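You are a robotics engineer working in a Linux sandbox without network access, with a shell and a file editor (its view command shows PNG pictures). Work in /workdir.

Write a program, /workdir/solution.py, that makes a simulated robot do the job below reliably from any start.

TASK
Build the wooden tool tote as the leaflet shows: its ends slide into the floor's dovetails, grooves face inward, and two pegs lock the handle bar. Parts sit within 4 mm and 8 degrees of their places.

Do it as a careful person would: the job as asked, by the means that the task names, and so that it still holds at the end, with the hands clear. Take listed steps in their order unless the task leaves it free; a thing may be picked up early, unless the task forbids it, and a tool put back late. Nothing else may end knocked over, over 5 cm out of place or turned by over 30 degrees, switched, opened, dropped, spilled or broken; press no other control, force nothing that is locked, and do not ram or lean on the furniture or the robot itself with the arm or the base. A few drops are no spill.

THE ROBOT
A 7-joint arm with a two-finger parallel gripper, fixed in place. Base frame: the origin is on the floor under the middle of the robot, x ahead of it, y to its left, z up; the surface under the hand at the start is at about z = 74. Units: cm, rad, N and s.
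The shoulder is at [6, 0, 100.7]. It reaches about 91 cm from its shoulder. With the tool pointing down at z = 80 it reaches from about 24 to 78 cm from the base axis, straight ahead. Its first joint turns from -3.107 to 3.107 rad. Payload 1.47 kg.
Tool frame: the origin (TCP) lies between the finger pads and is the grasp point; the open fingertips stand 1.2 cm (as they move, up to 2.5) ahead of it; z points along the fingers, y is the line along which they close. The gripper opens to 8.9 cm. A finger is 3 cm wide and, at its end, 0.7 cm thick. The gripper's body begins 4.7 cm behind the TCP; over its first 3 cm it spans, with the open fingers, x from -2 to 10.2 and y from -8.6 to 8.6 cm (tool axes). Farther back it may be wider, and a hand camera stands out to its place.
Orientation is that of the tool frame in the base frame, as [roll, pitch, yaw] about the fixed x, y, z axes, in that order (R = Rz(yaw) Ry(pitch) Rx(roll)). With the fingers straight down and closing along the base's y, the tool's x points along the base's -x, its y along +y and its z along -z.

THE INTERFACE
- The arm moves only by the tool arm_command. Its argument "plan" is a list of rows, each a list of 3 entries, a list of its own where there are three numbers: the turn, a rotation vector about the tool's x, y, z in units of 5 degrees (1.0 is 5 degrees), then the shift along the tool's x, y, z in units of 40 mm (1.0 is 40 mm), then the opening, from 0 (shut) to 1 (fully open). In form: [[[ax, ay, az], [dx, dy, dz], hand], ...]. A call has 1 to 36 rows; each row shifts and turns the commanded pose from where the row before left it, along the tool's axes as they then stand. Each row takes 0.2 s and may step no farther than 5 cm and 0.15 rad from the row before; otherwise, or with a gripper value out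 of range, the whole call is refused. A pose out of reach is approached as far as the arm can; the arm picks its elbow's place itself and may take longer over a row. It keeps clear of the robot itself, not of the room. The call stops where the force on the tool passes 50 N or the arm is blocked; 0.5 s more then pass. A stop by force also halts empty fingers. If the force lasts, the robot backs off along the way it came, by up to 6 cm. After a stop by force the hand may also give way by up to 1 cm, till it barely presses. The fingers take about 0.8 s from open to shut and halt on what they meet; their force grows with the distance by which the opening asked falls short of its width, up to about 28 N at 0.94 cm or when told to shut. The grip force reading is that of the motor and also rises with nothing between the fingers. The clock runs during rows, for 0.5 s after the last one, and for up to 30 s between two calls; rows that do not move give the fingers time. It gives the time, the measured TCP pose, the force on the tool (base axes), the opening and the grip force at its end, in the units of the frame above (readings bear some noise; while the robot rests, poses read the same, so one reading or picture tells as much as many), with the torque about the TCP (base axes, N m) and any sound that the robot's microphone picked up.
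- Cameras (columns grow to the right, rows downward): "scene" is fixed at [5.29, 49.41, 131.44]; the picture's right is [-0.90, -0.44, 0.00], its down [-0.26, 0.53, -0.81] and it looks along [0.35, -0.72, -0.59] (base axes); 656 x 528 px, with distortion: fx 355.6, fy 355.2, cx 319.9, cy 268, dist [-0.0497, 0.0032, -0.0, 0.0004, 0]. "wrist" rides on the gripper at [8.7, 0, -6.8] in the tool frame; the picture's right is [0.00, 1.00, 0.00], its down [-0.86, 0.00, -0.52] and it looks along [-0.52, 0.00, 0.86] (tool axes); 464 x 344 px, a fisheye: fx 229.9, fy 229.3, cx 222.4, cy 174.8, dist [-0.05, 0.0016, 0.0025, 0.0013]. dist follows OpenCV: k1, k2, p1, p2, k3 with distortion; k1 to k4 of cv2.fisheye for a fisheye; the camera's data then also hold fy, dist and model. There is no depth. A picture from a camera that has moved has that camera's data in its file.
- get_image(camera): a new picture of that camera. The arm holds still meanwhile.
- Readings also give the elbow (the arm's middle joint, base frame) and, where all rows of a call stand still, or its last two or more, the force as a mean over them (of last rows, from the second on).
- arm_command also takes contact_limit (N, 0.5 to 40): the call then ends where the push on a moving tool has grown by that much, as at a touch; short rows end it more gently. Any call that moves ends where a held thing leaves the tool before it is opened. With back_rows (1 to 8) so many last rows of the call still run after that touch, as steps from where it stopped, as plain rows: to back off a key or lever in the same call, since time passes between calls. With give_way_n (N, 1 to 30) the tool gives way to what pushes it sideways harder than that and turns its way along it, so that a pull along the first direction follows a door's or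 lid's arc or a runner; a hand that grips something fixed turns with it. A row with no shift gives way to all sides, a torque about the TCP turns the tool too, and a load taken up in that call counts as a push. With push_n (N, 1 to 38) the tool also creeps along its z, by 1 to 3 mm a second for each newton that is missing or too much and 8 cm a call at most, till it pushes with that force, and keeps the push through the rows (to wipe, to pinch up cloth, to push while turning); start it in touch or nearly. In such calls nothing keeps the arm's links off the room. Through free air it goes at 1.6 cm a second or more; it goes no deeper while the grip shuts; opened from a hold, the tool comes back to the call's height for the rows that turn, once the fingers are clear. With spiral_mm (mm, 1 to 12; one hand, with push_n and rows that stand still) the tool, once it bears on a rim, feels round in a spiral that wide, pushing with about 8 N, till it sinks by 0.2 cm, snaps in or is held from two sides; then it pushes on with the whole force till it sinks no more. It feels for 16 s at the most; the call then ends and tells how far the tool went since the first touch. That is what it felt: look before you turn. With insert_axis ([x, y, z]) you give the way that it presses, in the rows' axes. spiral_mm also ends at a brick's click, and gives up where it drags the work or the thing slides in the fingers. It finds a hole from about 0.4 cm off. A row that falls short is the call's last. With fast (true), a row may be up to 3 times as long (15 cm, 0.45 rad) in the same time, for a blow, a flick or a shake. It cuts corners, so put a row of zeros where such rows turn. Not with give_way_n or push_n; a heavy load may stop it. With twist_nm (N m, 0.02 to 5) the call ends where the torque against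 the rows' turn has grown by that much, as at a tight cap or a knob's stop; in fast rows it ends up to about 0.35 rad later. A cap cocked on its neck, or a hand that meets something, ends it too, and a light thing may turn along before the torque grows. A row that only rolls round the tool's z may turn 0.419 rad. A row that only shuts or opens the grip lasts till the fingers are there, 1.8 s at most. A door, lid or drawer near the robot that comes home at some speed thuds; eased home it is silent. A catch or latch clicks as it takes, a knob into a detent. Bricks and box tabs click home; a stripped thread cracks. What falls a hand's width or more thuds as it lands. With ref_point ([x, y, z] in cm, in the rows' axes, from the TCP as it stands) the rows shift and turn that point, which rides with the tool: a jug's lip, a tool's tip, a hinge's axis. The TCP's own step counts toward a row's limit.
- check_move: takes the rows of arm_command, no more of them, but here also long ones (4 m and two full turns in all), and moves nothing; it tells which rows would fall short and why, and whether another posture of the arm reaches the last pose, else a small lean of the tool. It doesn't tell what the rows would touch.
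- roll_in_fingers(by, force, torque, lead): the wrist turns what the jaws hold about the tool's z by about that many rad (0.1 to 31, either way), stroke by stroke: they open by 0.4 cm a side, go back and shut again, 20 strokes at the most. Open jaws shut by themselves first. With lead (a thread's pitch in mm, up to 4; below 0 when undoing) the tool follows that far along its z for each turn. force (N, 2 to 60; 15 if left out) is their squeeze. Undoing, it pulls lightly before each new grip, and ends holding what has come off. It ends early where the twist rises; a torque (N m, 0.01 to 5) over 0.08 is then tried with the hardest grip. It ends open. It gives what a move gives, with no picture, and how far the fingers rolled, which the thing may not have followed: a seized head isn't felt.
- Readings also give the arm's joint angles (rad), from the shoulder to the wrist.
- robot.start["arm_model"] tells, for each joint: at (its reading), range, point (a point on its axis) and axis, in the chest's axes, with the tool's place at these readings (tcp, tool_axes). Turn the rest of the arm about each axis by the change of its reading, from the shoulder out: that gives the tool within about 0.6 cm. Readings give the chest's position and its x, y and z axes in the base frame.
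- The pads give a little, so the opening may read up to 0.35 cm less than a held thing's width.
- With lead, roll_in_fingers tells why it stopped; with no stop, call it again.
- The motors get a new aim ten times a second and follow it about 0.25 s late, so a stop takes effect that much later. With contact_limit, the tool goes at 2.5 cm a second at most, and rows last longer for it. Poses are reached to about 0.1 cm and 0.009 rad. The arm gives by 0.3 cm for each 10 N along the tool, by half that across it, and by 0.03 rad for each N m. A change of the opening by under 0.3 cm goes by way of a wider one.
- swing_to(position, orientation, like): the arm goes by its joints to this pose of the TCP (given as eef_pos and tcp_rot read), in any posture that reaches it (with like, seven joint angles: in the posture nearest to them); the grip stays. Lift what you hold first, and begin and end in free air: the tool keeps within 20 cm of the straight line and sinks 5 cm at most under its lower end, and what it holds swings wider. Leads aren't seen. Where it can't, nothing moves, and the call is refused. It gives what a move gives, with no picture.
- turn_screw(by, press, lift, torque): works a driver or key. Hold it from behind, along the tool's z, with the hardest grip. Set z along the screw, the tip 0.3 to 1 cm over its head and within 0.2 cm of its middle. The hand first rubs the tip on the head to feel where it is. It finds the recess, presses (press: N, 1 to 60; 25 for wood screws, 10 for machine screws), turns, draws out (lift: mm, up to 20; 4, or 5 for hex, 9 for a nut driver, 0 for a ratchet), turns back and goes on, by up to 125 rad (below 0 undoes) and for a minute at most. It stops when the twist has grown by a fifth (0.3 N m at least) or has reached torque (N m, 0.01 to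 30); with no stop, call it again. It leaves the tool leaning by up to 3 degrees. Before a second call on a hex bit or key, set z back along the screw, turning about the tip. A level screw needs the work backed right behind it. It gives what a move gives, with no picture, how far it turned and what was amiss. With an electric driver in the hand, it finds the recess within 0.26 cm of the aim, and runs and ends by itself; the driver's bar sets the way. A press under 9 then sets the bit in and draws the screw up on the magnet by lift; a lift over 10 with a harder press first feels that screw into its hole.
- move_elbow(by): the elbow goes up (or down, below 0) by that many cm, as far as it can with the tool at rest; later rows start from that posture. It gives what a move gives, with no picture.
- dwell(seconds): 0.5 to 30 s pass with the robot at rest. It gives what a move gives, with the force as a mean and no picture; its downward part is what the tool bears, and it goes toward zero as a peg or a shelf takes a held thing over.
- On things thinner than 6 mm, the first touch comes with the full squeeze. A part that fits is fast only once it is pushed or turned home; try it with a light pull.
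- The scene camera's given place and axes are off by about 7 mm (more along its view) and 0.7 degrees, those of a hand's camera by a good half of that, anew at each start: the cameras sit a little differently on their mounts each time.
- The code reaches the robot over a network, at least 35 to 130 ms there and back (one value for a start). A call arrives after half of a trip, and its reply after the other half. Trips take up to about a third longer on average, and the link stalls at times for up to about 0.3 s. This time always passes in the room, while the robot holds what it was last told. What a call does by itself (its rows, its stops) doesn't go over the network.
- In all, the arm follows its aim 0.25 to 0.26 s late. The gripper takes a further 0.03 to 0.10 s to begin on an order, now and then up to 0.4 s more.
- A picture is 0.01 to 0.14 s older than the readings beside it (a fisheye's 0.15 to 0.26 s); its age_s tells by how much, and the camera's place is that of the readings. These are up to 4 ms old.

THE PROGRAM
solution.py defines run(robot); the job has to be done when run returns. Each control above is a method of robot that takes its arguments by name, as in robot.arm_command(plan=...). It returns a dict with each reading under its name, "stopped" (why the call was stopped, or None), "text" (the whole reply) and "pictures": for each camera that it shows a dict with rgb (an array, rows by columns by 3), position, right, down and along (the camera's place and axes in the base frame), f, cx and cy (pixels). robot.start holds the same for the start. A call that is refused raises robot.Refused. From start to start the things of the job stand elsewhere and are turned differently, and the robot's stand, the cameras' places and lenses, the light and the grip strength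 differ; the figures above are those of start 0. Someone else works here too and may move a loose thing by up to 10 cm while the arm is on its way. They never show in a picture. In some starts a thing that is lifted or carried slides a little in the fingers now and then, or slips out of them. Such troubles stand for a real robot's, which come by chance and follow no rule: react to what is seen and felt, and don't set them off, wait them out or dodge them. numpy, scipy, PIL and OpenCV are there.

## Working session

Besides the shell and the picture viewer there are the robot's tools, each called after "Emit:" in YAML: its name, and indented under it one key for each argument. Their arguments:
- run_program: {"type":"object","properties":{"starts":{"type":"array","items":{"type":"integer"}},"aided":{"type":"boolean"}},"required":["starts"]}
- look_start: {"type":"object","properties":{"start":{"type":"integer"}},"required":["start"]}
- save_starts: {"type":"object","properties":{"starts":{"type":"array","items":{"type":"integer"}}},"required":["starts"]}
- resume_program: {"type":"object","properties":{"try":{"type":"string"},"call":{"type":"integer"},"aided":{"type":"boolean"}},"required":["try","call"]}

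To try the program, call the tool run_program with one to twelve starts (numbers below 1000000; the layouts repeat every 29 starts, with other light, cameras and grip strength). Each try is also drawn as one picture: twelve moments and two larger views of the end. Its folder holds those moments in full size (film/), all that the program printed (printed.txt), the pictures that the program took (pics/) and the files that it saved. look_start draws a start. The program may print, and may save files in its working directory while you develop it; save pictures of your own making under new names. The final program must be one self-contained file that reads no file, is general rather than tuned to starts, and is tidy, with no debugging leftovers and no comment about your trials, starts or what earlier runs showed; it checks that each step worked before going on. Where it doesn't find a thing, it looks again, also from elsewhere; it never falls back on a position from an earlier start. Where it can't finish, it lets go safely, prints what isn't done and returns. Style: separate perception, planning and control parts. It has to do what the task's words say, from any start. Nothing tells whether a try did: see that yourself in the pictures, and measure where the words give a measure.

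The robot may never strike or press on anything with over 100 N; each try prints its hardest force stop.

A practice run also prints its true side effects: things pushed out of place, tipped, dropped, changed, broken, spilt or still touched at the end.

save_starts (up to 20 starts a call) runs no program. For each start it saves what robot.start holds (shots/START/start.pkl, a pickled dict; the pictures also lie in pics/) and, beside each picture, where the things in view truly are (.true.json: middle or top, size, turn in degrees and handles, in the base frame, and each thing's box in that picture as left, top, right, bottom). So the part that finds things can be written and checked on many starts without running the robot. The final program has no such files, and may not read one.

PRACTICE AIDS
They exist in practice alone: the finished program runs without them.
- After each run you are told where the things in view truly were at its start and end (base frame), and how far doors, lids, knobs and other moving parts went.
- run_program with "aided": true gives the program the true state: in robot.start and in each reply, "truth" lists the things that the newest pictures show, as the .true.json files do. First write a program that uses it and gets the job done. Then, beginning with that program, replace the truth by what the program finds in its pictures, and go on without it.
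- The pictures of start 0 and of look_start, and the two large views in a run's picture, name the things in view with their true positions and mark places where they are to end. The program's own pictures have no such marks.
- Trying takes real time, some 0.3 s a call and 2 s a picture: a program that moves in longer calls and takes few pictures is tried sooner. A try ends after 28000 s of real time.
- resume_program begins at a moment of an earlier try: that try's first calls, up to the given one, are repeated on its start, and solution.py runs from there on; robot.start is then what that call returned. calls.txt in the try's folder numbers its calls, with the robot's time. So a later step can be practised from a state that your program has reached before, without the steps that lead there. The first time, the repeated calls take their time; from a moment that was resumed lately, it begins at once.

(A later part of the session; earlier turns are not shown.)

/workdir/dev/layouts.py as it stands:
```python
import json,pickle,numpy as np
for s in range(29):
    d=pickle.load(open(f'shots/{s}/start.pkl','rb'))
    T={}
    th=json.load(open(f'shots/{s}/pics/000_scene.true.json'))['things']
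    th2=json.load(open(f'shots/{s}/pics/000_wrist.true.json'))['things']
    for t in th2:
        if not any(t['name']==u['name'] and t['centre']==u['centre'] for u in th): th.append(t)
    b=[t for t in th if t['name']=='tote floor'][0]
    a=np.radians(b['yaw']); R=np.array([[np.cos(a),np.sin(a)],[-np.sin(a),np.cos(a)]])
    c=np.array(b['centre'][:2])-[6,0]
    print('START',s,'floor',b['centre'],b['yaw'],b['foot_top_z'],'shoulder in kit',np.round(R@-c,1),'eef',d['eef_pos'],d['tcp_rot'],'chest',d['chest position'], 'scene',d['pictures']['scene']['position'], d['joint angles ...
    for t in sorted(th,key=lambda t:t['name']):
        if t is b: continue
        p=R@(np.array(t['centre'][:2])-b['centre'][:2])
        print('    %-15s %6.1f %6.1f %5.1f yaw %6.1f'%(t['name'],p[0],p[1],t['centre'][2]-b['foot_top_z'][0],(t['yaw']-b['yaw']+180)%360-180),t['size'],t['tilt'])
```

```bash
cd /workdir; sed -i "s/    b=\[t for t in th if t\['name'\]=='tote floor'\]\[0\]/    b=[t for t in th if t['name'] in ('tote floor','tote board')]\n    if not b: print('START',s,'nofloor',d['eef_pos'],[(t['name'],t['centre'],t['yaw']) for t in th]); continue\n    b=sorted(b,key=lambda t:t['name'])[-1]/" dev/layouts.py; python3 dev/layouts.py > dev/layouts.txt; grep START dev/layouts.txt; grep -v START dev/layouts.txt | sort | uniq -c
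```

```text
START 0 floor [44.5, 0.0, 76.1] -90.0 [75.2, 77.0] shoulder in kit [ -0.  -38.5] eef [35.98, 14.59, 104.19] [3.142, 0.0, -3.141] chest [-0.0, 0.02, 100.7] scene [  5.29  49.41 131.44] [1.079, -0.578, -0.483, 2.285, -0.262, 1.386, -2.429]
START 1 floor [42.1, 35.0, 76.1] -45.0 [75.2, 77.0] shoulder in kit [ -0.8 -50.3] eef [8.94, 41.11, 105.61] [3.142, 0.0, -3.142] chest [-0.01, -0.01, 100.7] scene [ 22.06  64.74 147.15] [1.489, -0.227, 0.009, 2.025, 0.002, 1.344, -1.644]
START 2 floor [38.5, 38.5, 76.1] -45.0 [75.2, 77.0] shoulder in kit [  4.2 -50.2] eef [44.14, 30.05, 104.61] [-3.141, 0.0, 3.141] chest [0.0, -0.01, 100.7] scene [ 40.05  64.6  131.21] [0.627, 0.021, 0.04, 1.789, -0.002, 1.332, -2.473]
START 3 floor [44.5, 10.0, 76.1] -90.0 [75.2, 77.0] shoulder in kit [ 10.  -38.5] eef [46.1, 26.7, 105.73] [-3.142, 0.0, -3.14] chest [0.0, -0.01, 100.69] scene [ 22.11  49.58 131.22] [0.569, 0.007, 0.019, 1.773, 0.0, 1.361, -2.555]
START 4 floor [35.0, 49.1, 76.1] -45.0 [75.2, 77.0] shoulder in kit [ 14.2 -55.2] eef [18.53, 32.19, 103.2] [-3.141, 0.0, -3.142] chest [0.0, 0.01, 100.71] scene [ 39.95  64.73 147.15] [1.22, -0.456, -0.016, 2.288, -0.007, 1.307, -1.936]
START 5 floor [35.0, 35.0, 76.1] -45.0 [75.2, 77.0] shoulder in kit [  4.2 -45.3] eef [26.15, 38.18, 102.24] [-3.141, 0.0, 3.141] chest [0.0, -0.01, 100.7] scene [ 39.73  64.81 147.17] [1.073, -0.157, 0.01, 2.051, 0.002, 1.248, -2.058]
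START 6 floor [44.5, 0.0, 76.1] -90.0 [75.2, 77.0] shoulder in kit [ -0.  -38.5] eef [44.11, 30.09, 103.77] [-3.141, 0.0, -3.142] chest [0.0, 0.0, 100.71] scene [  5.31  49.68 147.24] [0.628, 0.021, 0.04, 1.813, -0.002, 1.307, -2.473]
START 7 floor [38.5, 38.5, 76.1] -45.0 [75.2, 77.0] shoulder in kit [  4.2 -50.2] eef [19.41, 31.78, 103.96] [-3.141, 0.0, 3.142] chest [0.0, -0.01, 100.69] scene [ 39.98  49.78 131.13] [1.107, -0.457, 0.052, 2.269, 0.024, 1.33, -1.993]
START 8 floor [44.5, 10.0, 76.1] -90.0 [75.2, 77.0] shoulder in kit [ 10.  -38.5] eef [44.51, 12.67, 99.37] [-3.141, 0.0, -3.141] chest [0.0, -0.01, 100.69] scene [ 22.36  49.63 131.29] [1.499, -0.489, -1.014, 2.187, -0.433, 1.258, -2.457]
START 9 nofloor [-1.07, 46.83, 109.49] [('tote end', [15.9, 51.3, 82.4], -45.0), ('tote side', [45.3, 14.1, 78.8], -45.0), ('oak peg', [56.9, 28.6, 78.1], -45.0), ('tote end', [11.1, 56.1, 82.4], 135.0), ('tote side', [49.6, 18.5, 78.8], 135.0), ('oak peg', [61.2, 24.4, 78.1], -45.0), ('tote divider', [6.4, 60.8, 78.0], -45.0), ('tote divider', [25.1, 64.0, 78.0], -45.0), ('tote divider', [19.8, 69.3, 78.0], -45.0), ('oak handle bar', [43.3, 50.4, 77.4], -45.0)]
START 10 floor [42.1, 42.1, 76.1] -45.0 [75.2, 77.0] shoulder in kit [  4.2 -55.3] eef [13.99, 44.14, 108.95] [3.141, 0.0, 3.141] chest [0.01, -0.0, 100.7] scene [ 39.85  49.97 147.12] [1.374, -0.101, 0.017, 1.801, 0.002, 1.442, -1.751]
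START 11 floor [27.9, 42.1, 76.1] -45.0 [75.2, 77.0] shoulder in kit [ 14.3 -45.3] eef [4.4, 40.86, 102.28] [3.141, 0.0, 3.141] chest [-0.0, -0.01, 100.7] scene [ 21.87  49.97 131.12] [1.6, -0.232, 0.009, 2.126, 0.002, 1.25, -1.532]
START 12 nofloor [-10.67, 39.43, 105.82] [('tote end', [8.8, 51.3, 82.4], -45.0), ('tote side', [38.2, 14.1, 78.8], -45.0), ('oak peg', [49.9, 28.6, 78.1], -45.0), ('tote end', [4.0, 56.1, 82.4], 135.0), ('tote side', [42.6, 18.5, 78.8], 135.0), ('oak peg', [54.1, 24.4, 78.1], -45.0), ('tote divider', [-0.7, 60.8, 78.0], -45.0), ('tote divider', [18.0, 64.0, 78.0], -45.0), ('tote divider', [12.7, 69.3, 78.0], -45.0), ('oak handle bar', [17.9, 33.3, 76.2], -29.0)]
START 13 floor [38.5, 38.5, 76.1] -45.0 [75.2, 77.0] shoulder in kit [  4.2 -50.2] eef [37.86, 26.6, 109.64] [3.142, 0.0, 3.141] chest [-0.01, -0.02, 100.69] scene [ 39.85  64.56 131.25] [0.752, -0.211, -0.049, 1.894, -0.01, 1.459, -2.436]
START 14 floor [35.0, 42.1, 76.1] -45.0 [75.2, 77.0] shoulder in kit [  9.3 -50.3] eef [25.85, 28.07, 100.44] [3.142, 0.0, 3.142] chest [0.01, -0.01, 100.7] scene [ 39.97  49.78 147.14] [0.944, -0.45, 0.009, 2.365, 0.005, 1.229, -2.19]
START 15 floor [49.5, 15.0, 76.1] -90.0 [75.2, 77.0] shoulder in kit [ 15.  -43.5] eef [45.87, -6.23, 102.71] [3.141, 0.0, -3.139] chest [0.0, -0.01, 100.71] scene [  5.47  64.76 147.3 ] [-1.646, -0.817, 1.08, 2.077, 0.698, 1.539, 2.375]
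START 16 floor [44.5, 5.0, 76.1] -90.0 [75.2, 77.0] shoulder in kit [  5.  -38.5] eef [39.6, 35.35, 103.8] [3.141, 0.0, 3.141] chest [0.01, -0.0, 100.7] scene [  5.44  49.63 131.34] [0.81, 0.028, 0.0, 1.803, 0.0, 1.309, -2.332]
START 17 floor [27.9, 49.1, 76.1] -45.0 [75.2, 77.0] shoulder in kit [ 19.2 -50.2] eef [-6.14, 39.22, 103.59] [3.142, 0.0, 3.142] chest [0.02, 0.01, 100.69] scene [ 39.78  64.68 147.21] [1.848, -0.23, 0.021, 2.086, 0.005, 1.286, -1.274]
START 18 floor [38.5, 31.5, 76.1] -45.0 [75.2, 77.0] shoulder in kit [ -0.7 -45.3] eef [44.6, 29.39, 99.84] [3.142, 0.0, 3.141] chest [0.0, -0.01, 100.7] scene [  5.31  64.6  131.29] [0.571, 0.031, 0.08, 1.913, -0.003, 1.197, -2.489]
START 19 floor [38.5, 38.5, 76.1] -45.0 [75.2, 77.0] shoulder in kit [  4.2 -50.2] eef [27.51, 42.9, 106.76] [-3.141, 0.0, 3.141] chest [0.0, 0.0, 100.7] scene [ 39.96  64.74 147.15] [1.101, 0.002, 0.005, 1.749, 0.0, 1.389, -2.035]
START 20 floor [45.6, 38.5, 76.1] -45.0 [75.2, 77.0] shoulder in kit [ -0.8 -55.2] eef [14.09, 35.59, 102.98] [-3.141, 0.0, -3.141] chest [0.01, -0.01, 100.71] scene [ 39.93  50.01 147.11] [1.356, -0.386, -0.007, 2.241, -0.003, 1.286, -1.792]
START 21 floor [31.5, 45.6, 76.1] -45.0 [75.2, 77.0] shoulder in kit [ 14.2 -50.3] eef [42.72, 32.04, 101.1] [-3.142, 0.0, 3.142] chest [-0.02, -0.02, 100.7] scene [  5.36  64.92 147.2 ] [0.668, 0.035, 0.049, 1.874, -0.002, 1.234, -2.423]
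START 22 floor [35.0, 35.0, 76.1] -45.0 [75.2, 77.0] shoulder in kit [  4.2 -45.3] eef [15.62, 39.01, 105.64] [-3.142, 0.0, -3.141] chest [0.02, 0.01, 100.69] scene [ 40.01  49.88 147.11] [1.323, -0.264, 0.005, 2.058, 0.002, 1.347, -1.813]
START 23 nofloor [7.3, 35.46, 108.95] [('tote end', [19.4, 47.7, 82.4], -45.0), ('tote side', [48.8, 10.6, 78.8], -45.0), ('oak peg', [60.5, 25.1, 78.1], -45.0), ('tote end', [14.6, 52.5, 82.4], 135.0), ('tote side', [53.2, 15.0, 78.8], 135.0), ('oak peg', [64.7, 20.9, 78.1], -45.0), ('tote divider', [9.9, 57.3, 78.0], -45.0), ('tote divider', [28.6, 60.5, 78.0], -45.0), ('tote divider', [23.3, 65.8, 78.0], -45.0), ('oak handle bar', [46.9, 46.9, 77.4], -45.0)]
START 24 floor [42.1, 35.0, 76.1] -45.0 [75.2, 77.0] shoulder in kit [ -0.8 -50.3] eef [26.04, 34.75, 104.2] [-3.142, 0.0, 3.141] chest [-0.01, -0.0, 100.71] scene [ 39.99  49.84 131.12] [1.054, -0.264, -0.007, 2.1, -0.002, 1.306, -2.093]
START 25 floor [42.1, 35.0, 76.1] -45.0 [75.2, 77.0] shoulder in kit [ -0.8 -50.3] eef [45.09, 28.64, 100.05] [-3.142, 0.0, 3.141] chest [-0.01, -0.01, 100.7] scene [ 39.9   64.6  131.22] [0.553, 0.03, 0.08, 1.909, -0.002, 1.203, -2.506]
START 26 floor [44.5, 0.0, 76.1] -90.0 [75.2, 77.0] shoulder in kit [ -0.  -38.5] eef [36.57, 13.95, 108.62] [-3.141, 0.0, 3.142] chest [-0.0, 0.0, 100.72] scene [  5.46  64.55 131.42] [1.196, -0.593, -0.55, 2.142, -0.297, 1.524, -2.403]
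START 27 floor [38.5, 38.5, 76.1] -45.0 [75.2, 77.0] shoulder in kit [  4.2 -50.2] eef [26.47, 27.07, 106.12] [3.141, 0.0, -3.142] chest [-0.0, 0.02, 100.7] scene [  5.46  64.89 147.26] [0.913, -0.475, 0.009, 2.222, 0.003, 1.396, -2.222]
START 28 floor [38.5, 38.5, 76.1] -45.0 [75.2, 77.0] shoulder in kit [  4.2 -50.2] eef [11.18, 39.11, 99.71] [3.141, 0.0, -3.142] chest [-0.0, -0.02, 100.7] scene [ 39.91  49.81 131.14] [1.435, -0.271, 0.005, 2.234, 0.002, 1.178, -1.703]
      7     oak handle bar     0.0   11.7   2.2 yaw    0.0 [30.6, 2.0, 2.0] 0
      6     oak handle bar     0.0   11.8   2.2 yaw    0.0 [30.6, 2.0, 2.0] 0
      6     oak handle bar     0.0   11.9   2.2 yaw    0.0 [30.6, 2.0, 2.0] 0
      2     oak handle bar     0.1   11.8   2.2 yaw    0.0 [30.6, 2.0, 2.0] 0
      2     oak handle bar    -0.1   11.8   2.2 yaw    0.0 [30.6, 2.0, 2.0] 0
      1     oak handle bar    -0.9  -12.5   1.0 yaw   11.0 [30.6, 2.0, 2.0] 0
      1     oak handle bar    10.6   14.8   1.0 yaw -180.0 [30.6, 2.0, 2.0] 0
      1     oak handle bar    17.4   14.7   1.0 yaw   -1.0 [30.6, 2.0, 2.0] 0
      2     oak peg           25.0    5.9   2.9 yaw    0.0 [1.2, 2.4, 5.0] 0
     15     oak peg           25.0    6.0   2.9 yaw    0.0 [1.2, 2.4, 5.0] 0
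      7     oak peg           25.0    6.1   2.9 yaw    0.0 [1.2, 2.4, 5.0] 0
      2     oak peg           25.1    6.0   2.9 yaw    0.0 [1.2, 2.4, 5.0] 0
      5     oak peg           31.0    5.9   2.9 yaw    0.0 [1.2, 2.4, 5.0] 0
     12     oak peg           31.0    6.0   2.9 yaw    0.0 [1.2, 2.4, 5.0] 0
      9     oak peg           31.0    6.1   2.9 yaw    0.0 [1.2, 2.4, 5.0] 0
     24     tote board         0.0    0.0   0.6 yaw    0.0 [78.0, 30.0, 3.6] 0
     17     tote divider     -22.5    8.5   2.8 yaw    0.0 [0.8, 10.9, 5.7] 0
      9     tote divider     -22.6    8.6   2.8 yaw    0.0 [0.8, 10.9, 5.7] 0
     17     tote divider     -30.0    8.5   2.8 yaw    0.0 [0.8, 10.9, 5.7] 0
      9     tote divider     -30.1    8.6   2.8 yaw    0.0 [0.8, 10.9, 5.7] 0
      5     tote divider     -33.4   -7.0   2.8 yaw    0.0 [0.8, 10.9, 5.7] 0
      9     tote divider     -33.5   -6.9   2.8 yaw    0.0 [0.8, 10.9, 5.7] 0
      7     tote divider     -33.5   -7.0   2.8 yaw    0.0 [0.8, 10.9, 5.7] 0
      5     tote divider     -33.5   -7.1   2.8 yaw    0.0 [0.8, 10.9, 5.7] 0
     26     tote end         -20.0   -7.0   7.2 yaw    0.0 [1.2, 13.8, 14.5] 0
     26     tote end         -26.8   -7.0   7.2 yaw -180.0 [1.2, 13.8, 14.5] 0
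      1     tote leaflet       1.1   30.3  12.1 yaw   -6.0 [42.0, 19.3, 26.5] 0
      1     tote leaflet       1.6   30.6  12.1 yaw    2.0 [42.0, 19.3, 26.5] 0
      1     tote leaflet       1.8   30.9  12.1 yaw    0.0 [42.0, 19.3, 26.5] 0
      1     tote leaflet       3.8   30.0  12.1 yaw   -3.0 [42.0, 19.3, 26.5] 0
      1     tote leaflet       5.8   30.6  12.1 yaw    0.0 [42.0, 19.3, 26.5] 0
      1     tote leaflet       8.1   28.3  12.1 yaw    2.0 [42.0, 19.3, 26.5] 0
      1     tote leaflet      -5.4   30.8  12.1 yaw    3.0 [42.0, 19.3, 26.5] 0
      1     tote leaflet      -5.9   26.7  12.1 yaw   -1.0 [42.0, 19.3, 26.5] 0
      1     tote leaflet      -6.2   27.4  12.1 yaw    2.0 [42.0, 19.3, 26.5] 0
      1     tote leaflet      -7.8   27.1  12.1 yaw   -1.0 [42.0, 19.3, 26.5] 0
      1     tote leaflet      -8.5   30.3  12.1 yaw  -10.0 [42.0, 19.3, 26.5] 0
      8     tote side         26.9   -6.3   3.6 yaw -180.0 [22.9, 1.0, 7.2] 0
      4     tote side         26.9  -12.5   3.6 yaw    0.0 [22.9, 1.0, 7.2] 0
      7     tote side         27.0   -6.2   3.6 yaw -180.0 [22.9, 1.0, 7.2] 0
      7     tote side         27.0   -6.3   3.6 yaw -180.0 [22.9, 1.0, 7.2] 0
      2     tote side         27.0   -6.4   3.6 yaw -180.0 [22.9, 1.0, 7.2] 0
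     11     tote side         27.0  -12.4   3.6 yaw    0.0 [22.9, 1.0, 7.2] 0
      7     tote side         27.0  -12.5   3.6 yaw    0.0 [22.9, 1.0, 7.2] 0
      1     tote side         27.0  -12.6   3.6 yaw    0.0 [22.9, 1.0, 7.2] 0
      2     tote side         27.1   -6.3   3.6 yaw -180.0 [22.9, 1.0, 7.2] 0
      3     tote side         27.1  -12.5   3.6 yaw    0.0 [22.9, 1.0, 7.2] 0
```

View /workdir/dev/scenes1.png

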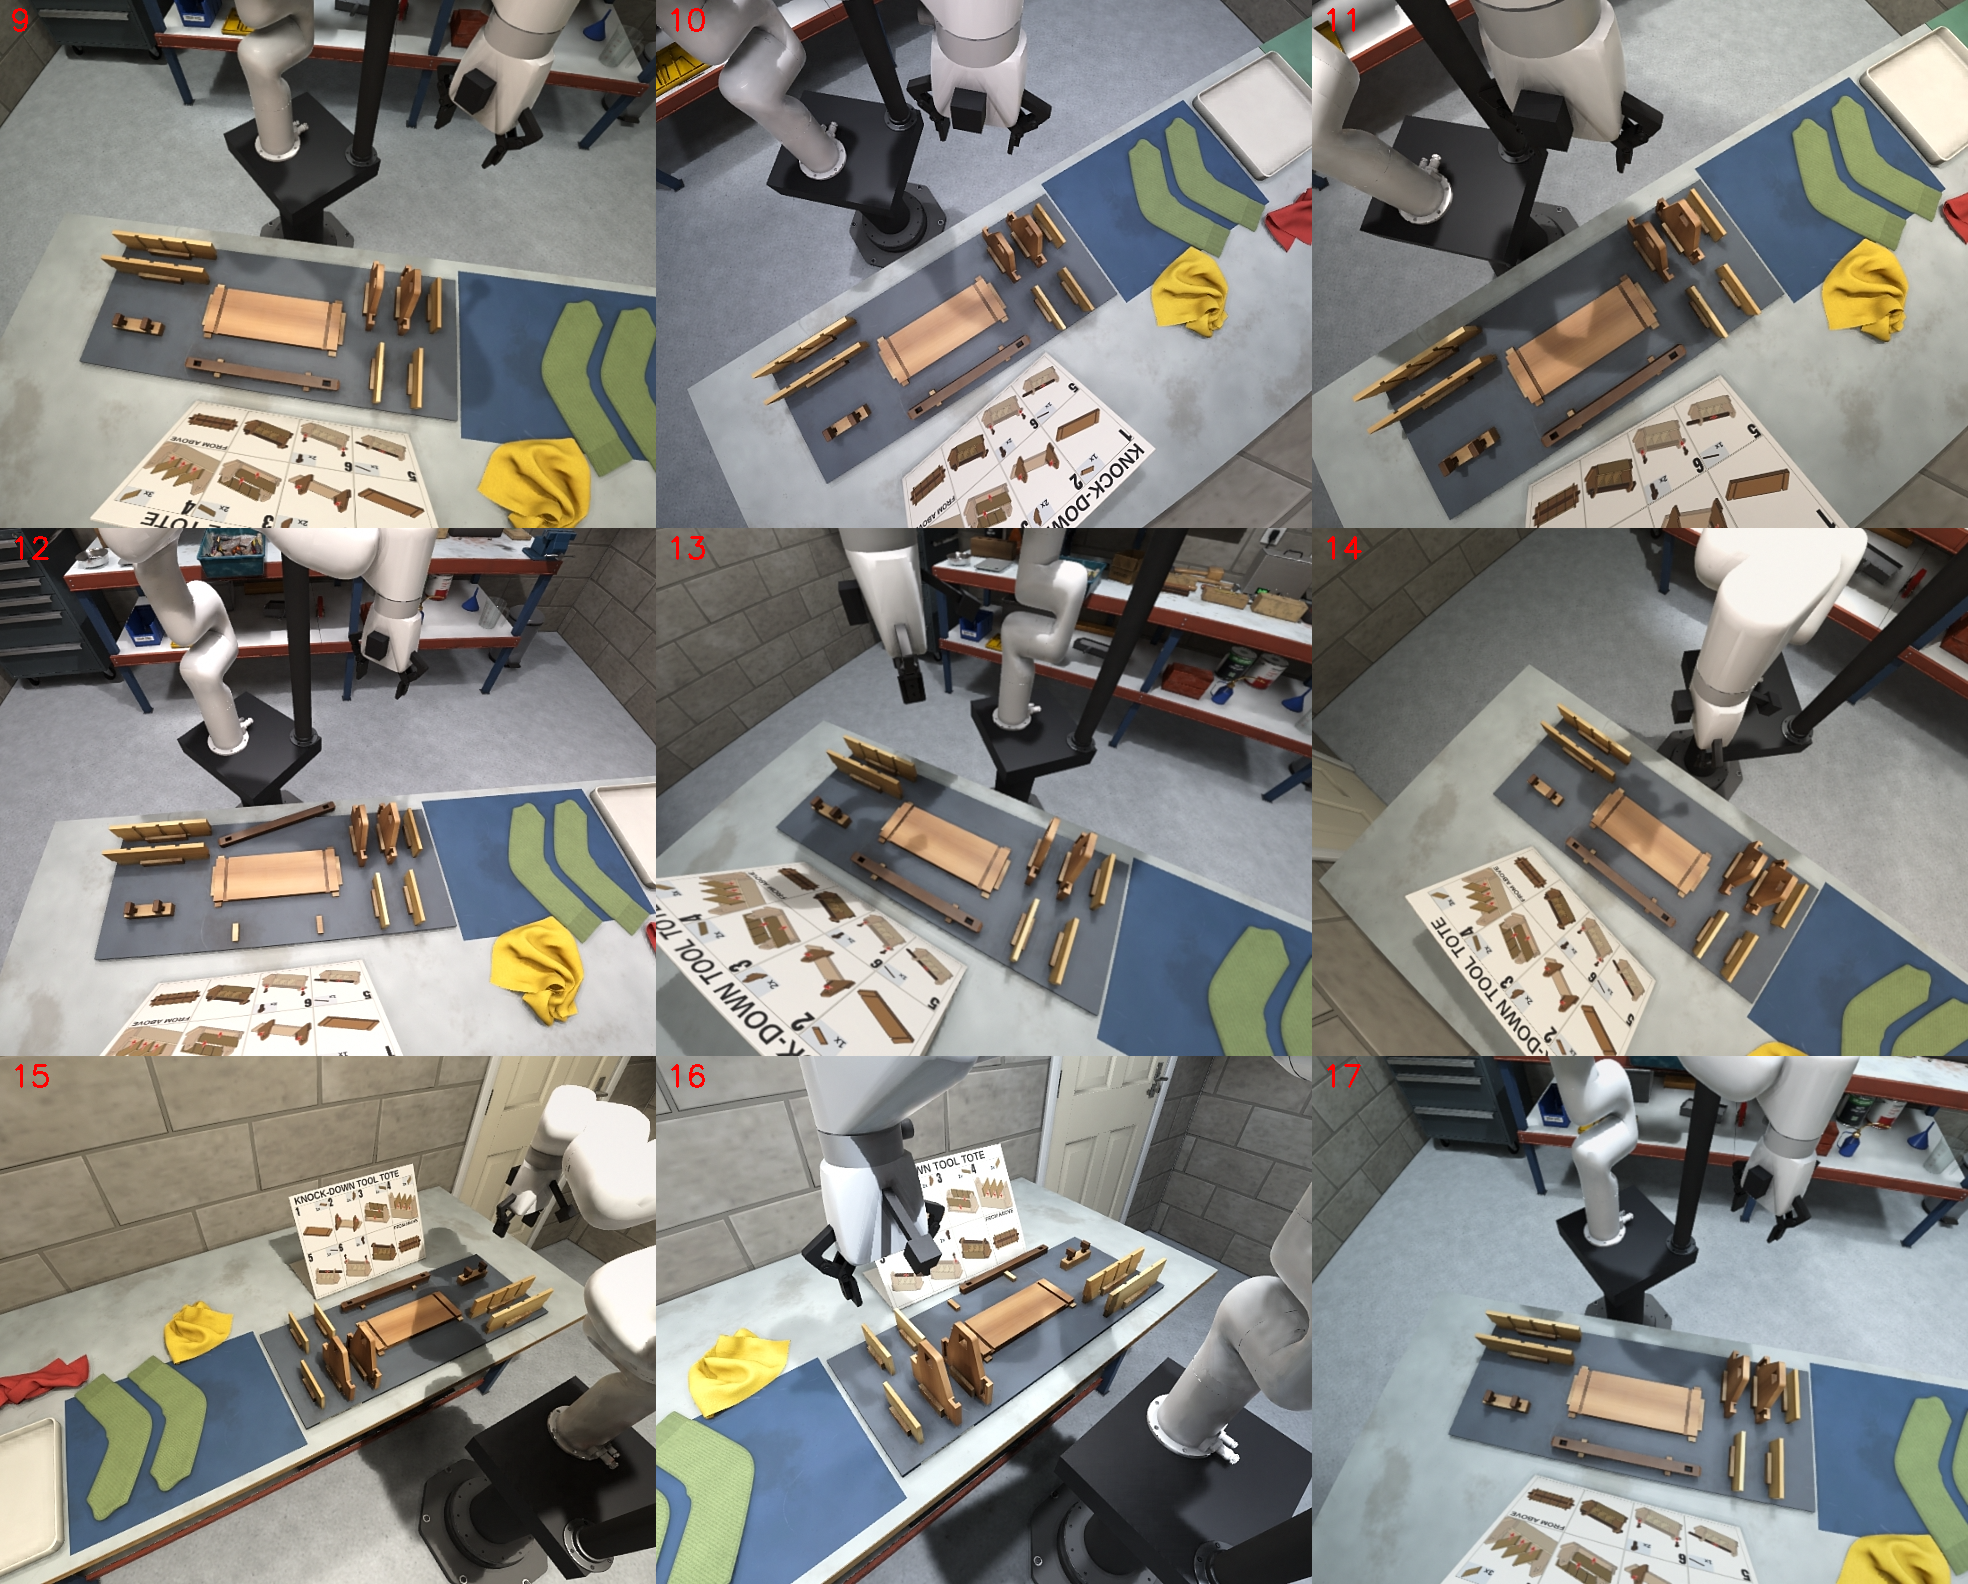

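View /workdir/dev/scenes2.png

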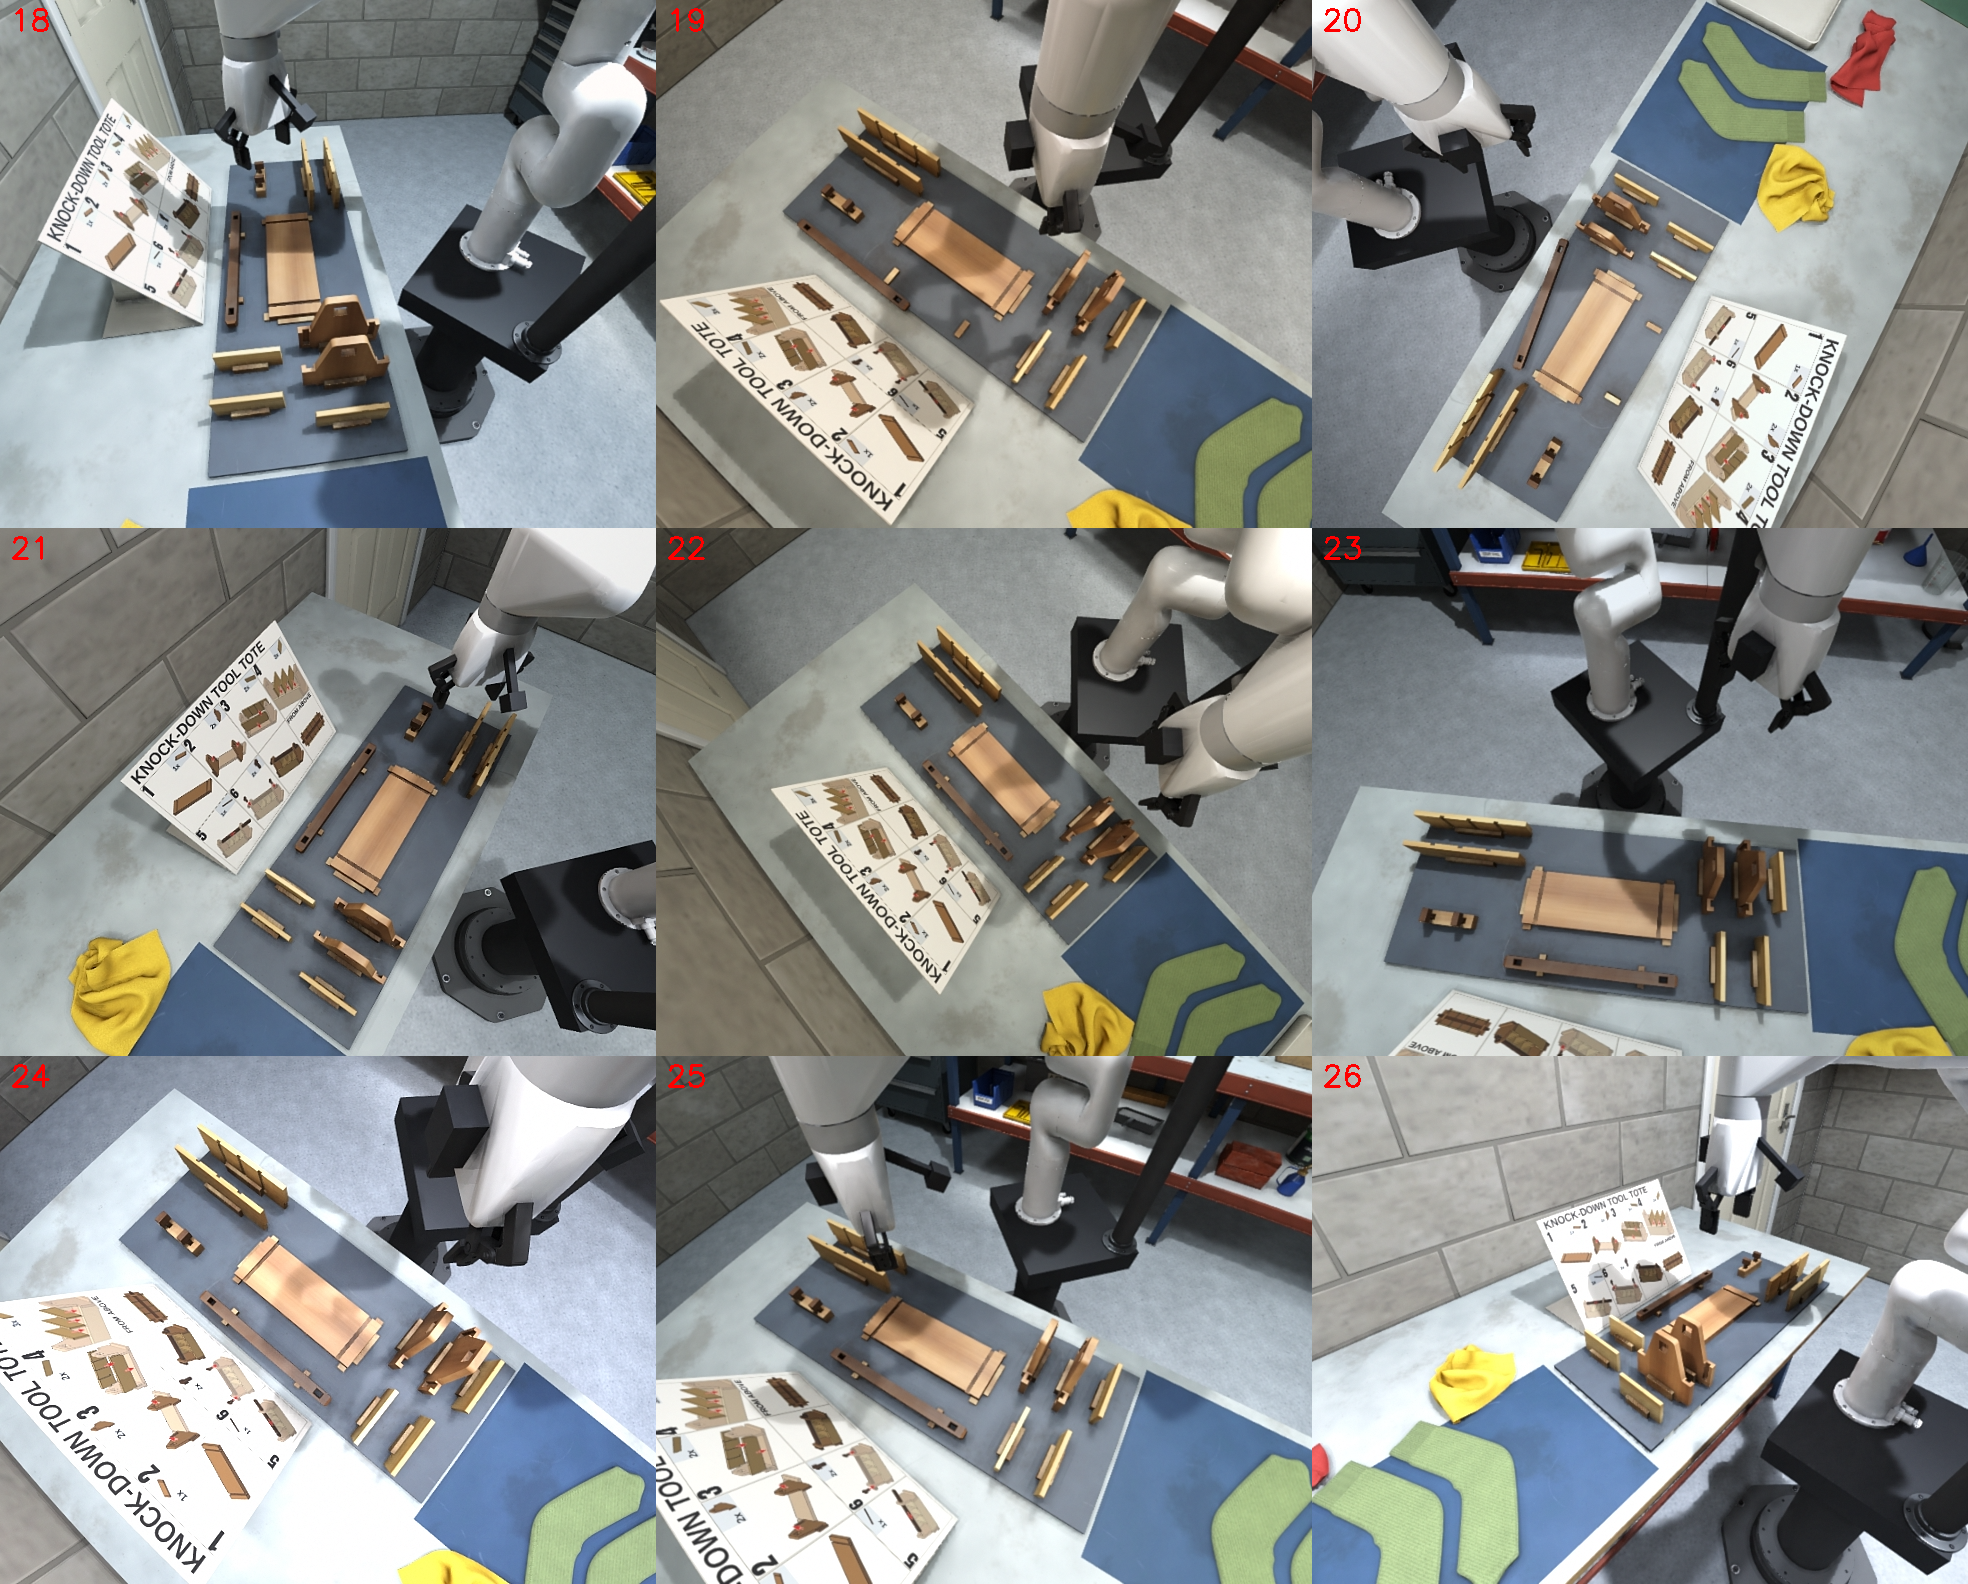

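```bash
cd /workdir; cat > dev/base.py <<'E'
import numpy as np, cv2, pickle, time
from scipy.spatial.transform import Rotation as Rot

def pose_of(r):
    return np.array(r['eef_pos'],float), Rot.from_euler('xyz', r['tcp_rot']).as_matrix()

def down(yaw):
    """tool down, tool x along heading yaw"""
    c,s=np.cos(yaw),np.sin(yaw)
    return np.array([[c,s,0],[s,-c,0],[0,0,-1.]])

class Arm:
    def __init__(s, robot):
        s.robot=robot; s.r=robot.start; s.p,s.R=pose_of(s.r); s.hand=1.0
    def rows(s,way,step=4.0,turn=0.13,hand=None):
        rows=[];p,R=s.p,s.R
        h=s.hand if hand is None else hand
        for q,Q in way:
            q=np.array(q,float); Q=R if Q is None else Q
            rv=Rot.from_matrix(R.T@Q).as_rotvec()
            n=int(max(1,np.ceil(np.linalg.norm(q-p)/step),np.ceil(np.linalg.norm(rv)/turn)))
            d=(q-p)/n
            for i in range(n):
                rows.append([list(rv/n/np.radians(5)),list(R.T@d/4),h])
                R=R@Rot.from_rotvec(rv/n).as_matrix()
            p=q
        return rows,p,R
    def go(s,way,step=4.0,turn=0.13,hand=None,**kw):
        rows,p,R=s.rows(way,step,turn,hand)
        if hand is not None: s.hand=hand
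        for i in range(0,len(rows),36):
            s.r=s.robot.arm_command(plan=rows[i:i+36],**kw)
            if s.r['stopped']: break
        s.p,s.R=pose_of(s.r)
        return s.r
E
cat > dev/exp1.py <<'E'
def run(robot):
    a=Arm(robot)
    for t in robot.start['truth']: print(t)
    print(robot.start.keys())
    def shot(name):
        r=robot.get_image(camera='wrist')
        print(name,r['text'], r.keys())
    D=down(np.pi)
    def tilt(deg): return Rot.from_euler('y',-deg,degrees=True).as_matrix()@D
    for q,Q in [([45,5,104],tilt(25)),([52,14,102],tilt(25)),([52,-4,102],tilt(25))]:
        t0=time.time()
        r=a.go([(q,Q)])
        print('err',a.p-q,Rot.from_matrix(a.R.T@Q).as_rotvec(),r.keys(),list(r.get('pictures',{}).keys()),time.time()-t0)
        print(r['text'])
        for t in r['truth']:
            if 'leaf' in t['name']: print(t)
    shot('a')
E
cat dev/base.py dev/exp1.py > solution.py
```

```text
(no output)
```

Emit:
run_program:
  starts: [0]
  aided: true

```text
start 0: the program ran to its end; ended at 4 s after 4 calls; force stops 0; side effects: none; picture: runs/004_start0/film.png
truly, at the start (base frame, cm): tote end middle [37.5, 20.0, 82.4], turned -90.0 degrees; tote side middle [32.0, -27.0, 78.8], turned -90.0 degrees; oak peg middle [50.5, -25.0, 78.1], turned -90.0 degrees; tote end middle [37.5, 26.8, 82.4], turned 90.0 degrees; tote side middle [38.2, -27.0, 78.8], turned 90.0 degrees; oak peg middle [50.5, -31.0, 78.1], turned -90.0 degrees; tote divider middle [37.5, 33.5, 78.0], turned -90.0 degrees; tote divider middle [53.0, 22.5, 78.0], turned -90.0 degrees; tote divider middle [53.0, 30.0, 78.0], turned -90.0 degrees; oak handle bar middle [56.3, 0.0, 77.4], turned -90.0 degrees; tote floor middle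 [44.5, 0.0, 76.1], turned -90.0 degrees; tote board middle [44.5, 0.0, 75.8], turned -90.0 degrees
truly, at the end (base frame, cm): tote end middle [37.5, 20.0, 82.4], turned -90.0 degrees; tote side middle [32.0, -27.0, 78.8], turned -90.0 degrees; oak peg middle [50.5, -25.0, 78.1], turned -90.0 degrees; tote end middle [37.5, 26.8, 82.4], turned 90.0 degrees; tote side middle [38.2, -27.0, 78.8], turned 90.0 degrees; oak peg middle [50.5, -31.0, 78.1], turned -90.0 degrees; tote divider middle [37.5, 33.5, 78.0], turned -90.0 degrees; tote divider middle [53.0, 22.5, 78.0], turned -90.0 degrees; tote divider middle [53.0, 30.0, 78.0], turned -90.0 degrees; oak handle bar middle [56.3, 0.0, 77.4], turned -90.0 degrees; tote floor middle [44.5, 0.0, 76.1], turned -90.0 degrees; tote board middle [44.5, 0.0, 75.8], turned -90.0 degrees; tote leaflet middle [73.9, -9.0, 87.3], turned -97.0 degrees
e', 'joint angles', 'elbow', "joints allow a turn about the tool's z of", 'chest position', 'chest axes', 'truth', 'pictures']) [] 1.1252820491790771
t: 1.5
eef_pos: [45.06, 5.08, 103.97]
tcp_rot: [-3.141, 0.436, -3.14]
ft_force: [0.3, -1.0, -0.1]
moment: [0.02, 0.0, 0.03]
width: 8.88
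finger_force: 0.1
joint angles: [0.878, -0.749, -0.578, 2.498, -0.658, 0.96, -2.499]
elbow: [-2.48, -14.67, 125.26]
joints allow a turn about the tool's z of: [6.283, -0.873]
chest position: [-0.01, 0.01, 100.7]
chest axes: [[1.0, 0.0, 0.0001], [0.0, 1.0, 0.0001], [-0.0001, -0.0001, 1.0]]
{'name': 'tote leaflet', 'centre': [73.9, -9.0, 87.3], 'size': [42.0, 19.3, 26.5], 'yaw': -97.0, 'tilt': 0, 'foot_top_z': [74.0, 100.5]}
err [-0.04  0.07 -0.04] [-0.00091837  0.00166884  0.00144154] dict_keys(['stopped', 'text', 't', 'eef_pos', 'tcp_rot', 'ft_force', 'moment', 'width', 'finger_force', 'joint angles', 'elbow', "joints allow a turn about the tool's z of", 'chest position', 'chest axes', 'truth', 'pictures']) [] 0.992271900177002
t: 2.8
eef_pos: [51.96, 14.07, 101.96]
tcp_rot: [-3.14, 0.438, -3.14]
ft_force: [-0.1, 0.6, 0.1]
moment: [-0.03, 0.02, -0.04]
width: 8.88
finger_force: 0.0
joint angles: [1.045, -0.337, -0.644, 2.297, -0.534, 0.77, -2.431]
elbow: [5.82, -6.47, 129.6]
joints allow a turn about the tool's z of: [5.76, -1.047]
chest position: [-0.0, 0.03, 100.7]
chest axes: [[1.0, 0.0001, 0.0], [-0.0001, 1.0, 0.0], [0.0, 0.0, 1.0]]
{'name': 'tote leaflet', 'centre': [73.9, -9.0, 87.3], 'size': [42.0, 19.3, 26.5], 'yaw': -97.0, 'tilt': 0, 'foot_top_z': [74.0, 100.5]}
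err [-0.02 -0.06  0.12] [0.00311369 0.00166509 0.00325611] dict_keys(['stopped', 'text', 't', 'eef_pos', 'tcp_rot', 'ft_force', 'moment', 'width', 'finger_force', 'joint angles', 'elbow', "joints allow a turn about the tool's z of", 'chest position', 'chest axes', 'truth', 'pictures']) [] 1.1423194408416748
t: 4.4
eef_pos: [51.98, -4.06, 102.12]
tcp_rot: [3.14, 0.438, -3.138]
ft_force: [-0.6, -0.1, 0.5]
moment: [0.0, 0.01, 0.0]
width: 8.88
finger_force: 0.0
joint angles: [0.899, -0.579, -0.887, 2.361, -0.63, 0.794, -2.779]
elbow: [0.67, -13.37, 127.0]
joints allow a turn about the tool's z of: [6.283, -0.524]
chest position: [-0.0, 0.02, 100.7]
chest axes: [[1.0, 0.0, 0.0], [0.0, 1.0, 0.0], [0.0, 0.0, 1.0]]
{'name': 'tote leaflet', 'centre': [73.9, -9.0, 87.3], 'size': [42.0, 19.3, 26.5], 'yaw': -97.0, 'tilt': 0, 'foot_top_z': [74.0, 100.5]}
a taken dict_keys(['stopped', 'text', 'taken', 'truth', 'pictures'])
```

```bash
cd /workdir; cat > dev/exp1.py <<'E'
def run(robot):
    a=Arm(robot)
    shots=[]
    def shot(name):
        robot.dwell(seconds=0.5)
        r=robot.get_image(camera='wrist')
        shots.append(dict(name=name,pic=r['pictures']['wrist'],p=a.p,R=a.R,truth=r.get('truth')))
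        print(len(shots)-1,name,a.p, a.r['stopped'],a.r['joint angles'])
    def ori(head,tilt): # heading of camera view (deg), tilt forward
        return Rot.from_euler('z',head,degrees=True).as_matrix()@Rot.from_euler('y',-tilt,degrees=True).as_matrix()@down(np.pi)
    for y in (4,-9,-21):
        a.go([([63+0.12*(y+9),y,94],ori(-7,32))]); shot('leaf')
        a.go([([59+0.12*(y+9),y,86],ori(-7,32))]); shot('leaf')
    a.go([([50,-21,96],ori(0,0))]); shot('pegs')
    a.go([([52,-28,85],ori(0,0))]); shot('pegs')
    a.go([([46,-28,90],ori(0,0))]); 
    a.go([([37,-27,87],ori(0,0))]); shot('sides')
    a.go([([37,-27,90],ori(0,-25))]); shot('sides')
    a.go([([40,-12,90],ori(0,0))]);
    a.go([([44,-12,82],ori(0,0))]); shot('floor')
    a.go([([39,-12,80],ori(0,15))]); shot('floor')
    a.go([([44,0,90],ori(0,0))]); shot('floor')
    a.go([([42,8,82],ori(0,0))]); shot('floor')
    a.go([([42,8,97],ori(0,0))]);
    a.go([([38,23,96],ori(0,0))]); shot('ends')
    a.go([([52,26,95],ori(0,0))]); 
    a.go([([52,26,86],ori(0,0))]); shot('div')
    a.go([([52,26,98],ori(0,0))]); 
    a.go([([38,5,98],ori(90,0))]); shot('ends')
    a.go([([38,12,86],ori(90,20))]); shot('ends')
    a.go([([38,14,83],ori(90,10))]); shot('ends')
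    a.go([([38,10,98],ori(90,0))]); 
    a.go([([38,33,98],ori(-90,0))]); shot('ends')
    a.go([([38,34,88],ori(-90,10))]); shot('ends')
    a.go([([38,34,100],ori(-90,0))]);
    a.go([([45,-20,100],ori(-90,0))]);
    a.go([([50.5,-22,84],ori(-90,15))]); shot('pegs')
    a.go([([45,-15,100],ori(0,0))]);
    pickle.dump(shots,open('shots1.pkl','wb'))
E
cat dev/base.py dev/exp1.py > solution.py
```

```text
(no output)
```

Emit:
run_program:
  starts: [0]
  aided: true

```text
start 0: the program ran to its end; ended at 79 s after 75 calls; force stops 0; side effects: none; picture: runs/005_start0/film.png
truly, at the start (base frame, cm): tote end middle [37.5, 20.0, 82.4], turned -90.0 degrees; tote side middle [32.0, -27.0, 78.8], turned -90.0 degrees; oak peg middle [50.5, -25.0, 78.1], turned -90.0 degrees; tote end middle [37.5, 26.8, 82.4], turned 90.0 degrees; tote side middle [38.2, -27.0, 78.8], turned 90.0 degrees; oak peg middle [50.5, -31.0, 78.1], turned -90.0 degrees; tote divider middle [37.5, 33.5, 78.0], turned -90.0 degrees; tote divider middle [53.0, 22.5, 78.0], turned -90.0 degrees; tote divider middle [53.0, 30.0, 78.0], turned -90.0 degrees; oak handle bar middle [56.3, 0.0, 77.4], turned -90.0 degrees; tote floor middle [44.5, 0.0, 76.1], turned -90.0 degrees; tote board middle [44.5, 0.0, 75.8], turned -90.0 degrees
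truly, at the end (base frame, cm): tote end middle [37.3, 20.0, 82.4], turned -90.0 degrees; tote side middle [31.5, -26.9, 78.8], turned -90.0 degrees; oak peg middle [50.0, -25.1, 78.1], turned -91.0 degrees; tote end middle [37.3, 26.8, 82.4], turned 90.0 degrees; tote side middle [37.7, -27.0, 78.8], turned 90.0 degrees; oak peg middle [49.9, -31.1, 78.1], turned -90.0 degrees; tote divider middle [37.4, 33.5, 78.0], turned -90.0 degrees; tote divider middle [52.8, 22.4, 78.0], turned -90.0 degrees; tote divider middle [52.9, 29.9, 78.0], turned -90.0 degrees; oak handle bar middle [56.0, -0.1, 77.4], turned -90.0 degrees; tote floor middle [44.2, 0.0, 76.1], turned -90.0 degrees; tote board middle [44.1, 0.0, 75.8], turned -90.0 degrees; tote leaflet middle [73.9, -9.0, 87.3], turned -97.0 degrees
0 leaf [64.55  4.12 94.02] None [0.885, 0.197, -0.808, 2.189, 0.031, 0.272, -2.92]
1 leaf [60.61  4.02 85.99] None [0.637, 0.237, -0.562, 2.395, -0.145, -0.005, -2.749]
2 leaf [62.85 -9.16 94.07] None [-0.846, 0.129, 0.677, 2.238, -0.169, 0.255, -3.065]
3 leaf [59.35 -9.09 86.01] None [-0.735, 0.225, 0.469, 2.389, -0.606, 0.002, -2.723]
4 leaf [ 61.54 -20.76  94.01] None [-1.559, 0.436, 1.204, 2.129, -0.623, 0.36, -2.988]
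5 leaf [ 57.4  -21.23  85.73] None [-1.489, 0.483, 0.977, 2.271, -0.962, 0.141, -2.765]
6 pegs [ 49.93 -20.91  96.22] None [-1.773, 0.742, 1.655, 1.937, -0.764, 1.353, -3.033]
7 pegs [ 52.22 -27.97  84.92] None [-1.595, 0.955, 1.353, 1.838, -0.997, 1.244, -3.065]
8 sides [ 36.76 -26.81  86.99] None [-2.231, 1.082, 1.745, 2.318, -1.094, 1.361, -3.061]
9 sides [ 37.07 -27.13  89.91] None [-1.794, 0.939, 1.583, 1.934, -0.932, 1.806, -3.06]
10 floor [ 44.02 -11.8   82.11] None [-1.815, 1.045, 1.613, 2.388, -1.159, 1.222, -2.635]
11 floor [ 39.81 -12.    80.51] None [-2.203, 1.127, 1.628, 2.721, -1.491, 0.956, -2.608]
12 floor [43.45 -0.35 89.71] None [-1.716, 0.944, 1.883, 2.416, -0.916, 1.285, -2.405]
13 floor [41.85  7.78 81.84] None [-1.422, 0.85, 1.646, 2.51, -1.038, 1.056, -2.169]
14 ends [38.04 22.86 96.11] None [-1.211, 0.646, 2.028, 2.274, -0.606, 1.258, -2.009]
15 div [52.18 26.03 85.78] None [-0.499, 0.714, 1.201, 1.901, -0.761, 1.086, -2.121]
16 ends [39.06  6.57 98.19] None [-0.592, 2.054, 2.648, 2.236, -1.295, 2.695, -3.06]
17 ends [38.99  6.68 98.2 ] None [-0.59, 2.053, 2.646, 2.236, -1.293, 2.693, -3.054]
18 ends [38.89  6.87 97.99] None [-0.59, 2.058, 2.641, 2.243, -1.295, 2.691, -3.051]
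19 ends [37.85 33.01 98.01] None [-0.459, 1.236, 1.955, 1.951, -1.107, 1.778, 0.033]
20 ends [38.   33.94 87.95] None [-0.328, 1.253, 1.714, 1.948, -1.213, 1.754, 0.075]
21 pegs [ 50.67 -22.04  83.93] None [-1.532, 1.738, 1.864, 2.101, -1.82, 2.033, -1.121]
```

```bash
cd /workdir; ls runs/005_start0 runs/005_start0/pics | head -30; cat > dev/sheet.py <<'E'
import sys,pickle,cv2,numpy as np
sh=pickle.load(open(sys.argv[1],'rb')); idx=[int(i) for i in sys.argv[2].split(',')]; sc=float(sys.argv[3]); nc=int(sys.argv[4])
ims=[]
for i in idx:
    im=cv2.resize(sh[i]['pic']['rgb'][...,::-1],None,fx=sc,fy=sc,interpolation=cv2.INTER_CUBIC).copy()
    cv2.putText(im,str(i),(10,30),0,1,(0,0,255),2); ims.append(im)
while len(ims)%nc: ims.append(ims[0]*0)
cv2.imwrite('/workdir/dev/sheet.png',np.vstack([np.hstack(ims[i:i+nc]) for i in range(0,len(ims),nc)]))
E
python3 dev/sheet.py runs/005_start0/shots1.pkl 0,2,4,1,3,5 1.4 3
```

```text
runs/005_start0:
calls.txt
film
film.png
pics
printed.txt
shots1.pkl
solution.py

runs/005_start0/pics:
000_scene.json
000_scene.png
000_wrist.json
000_wrist.png
003_wrist.json
003_wrist.png
007_wrist.json
007_wrist.png
010_wrist.json
010_wrist.png
014_wrist.json
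014_wrist.png
017_wrist.json
017_wrist.png
021_wrist.json
021_wrist.png
024_wrist.json
024_wrist.png
028_wrist.json
028_wrist.png
```

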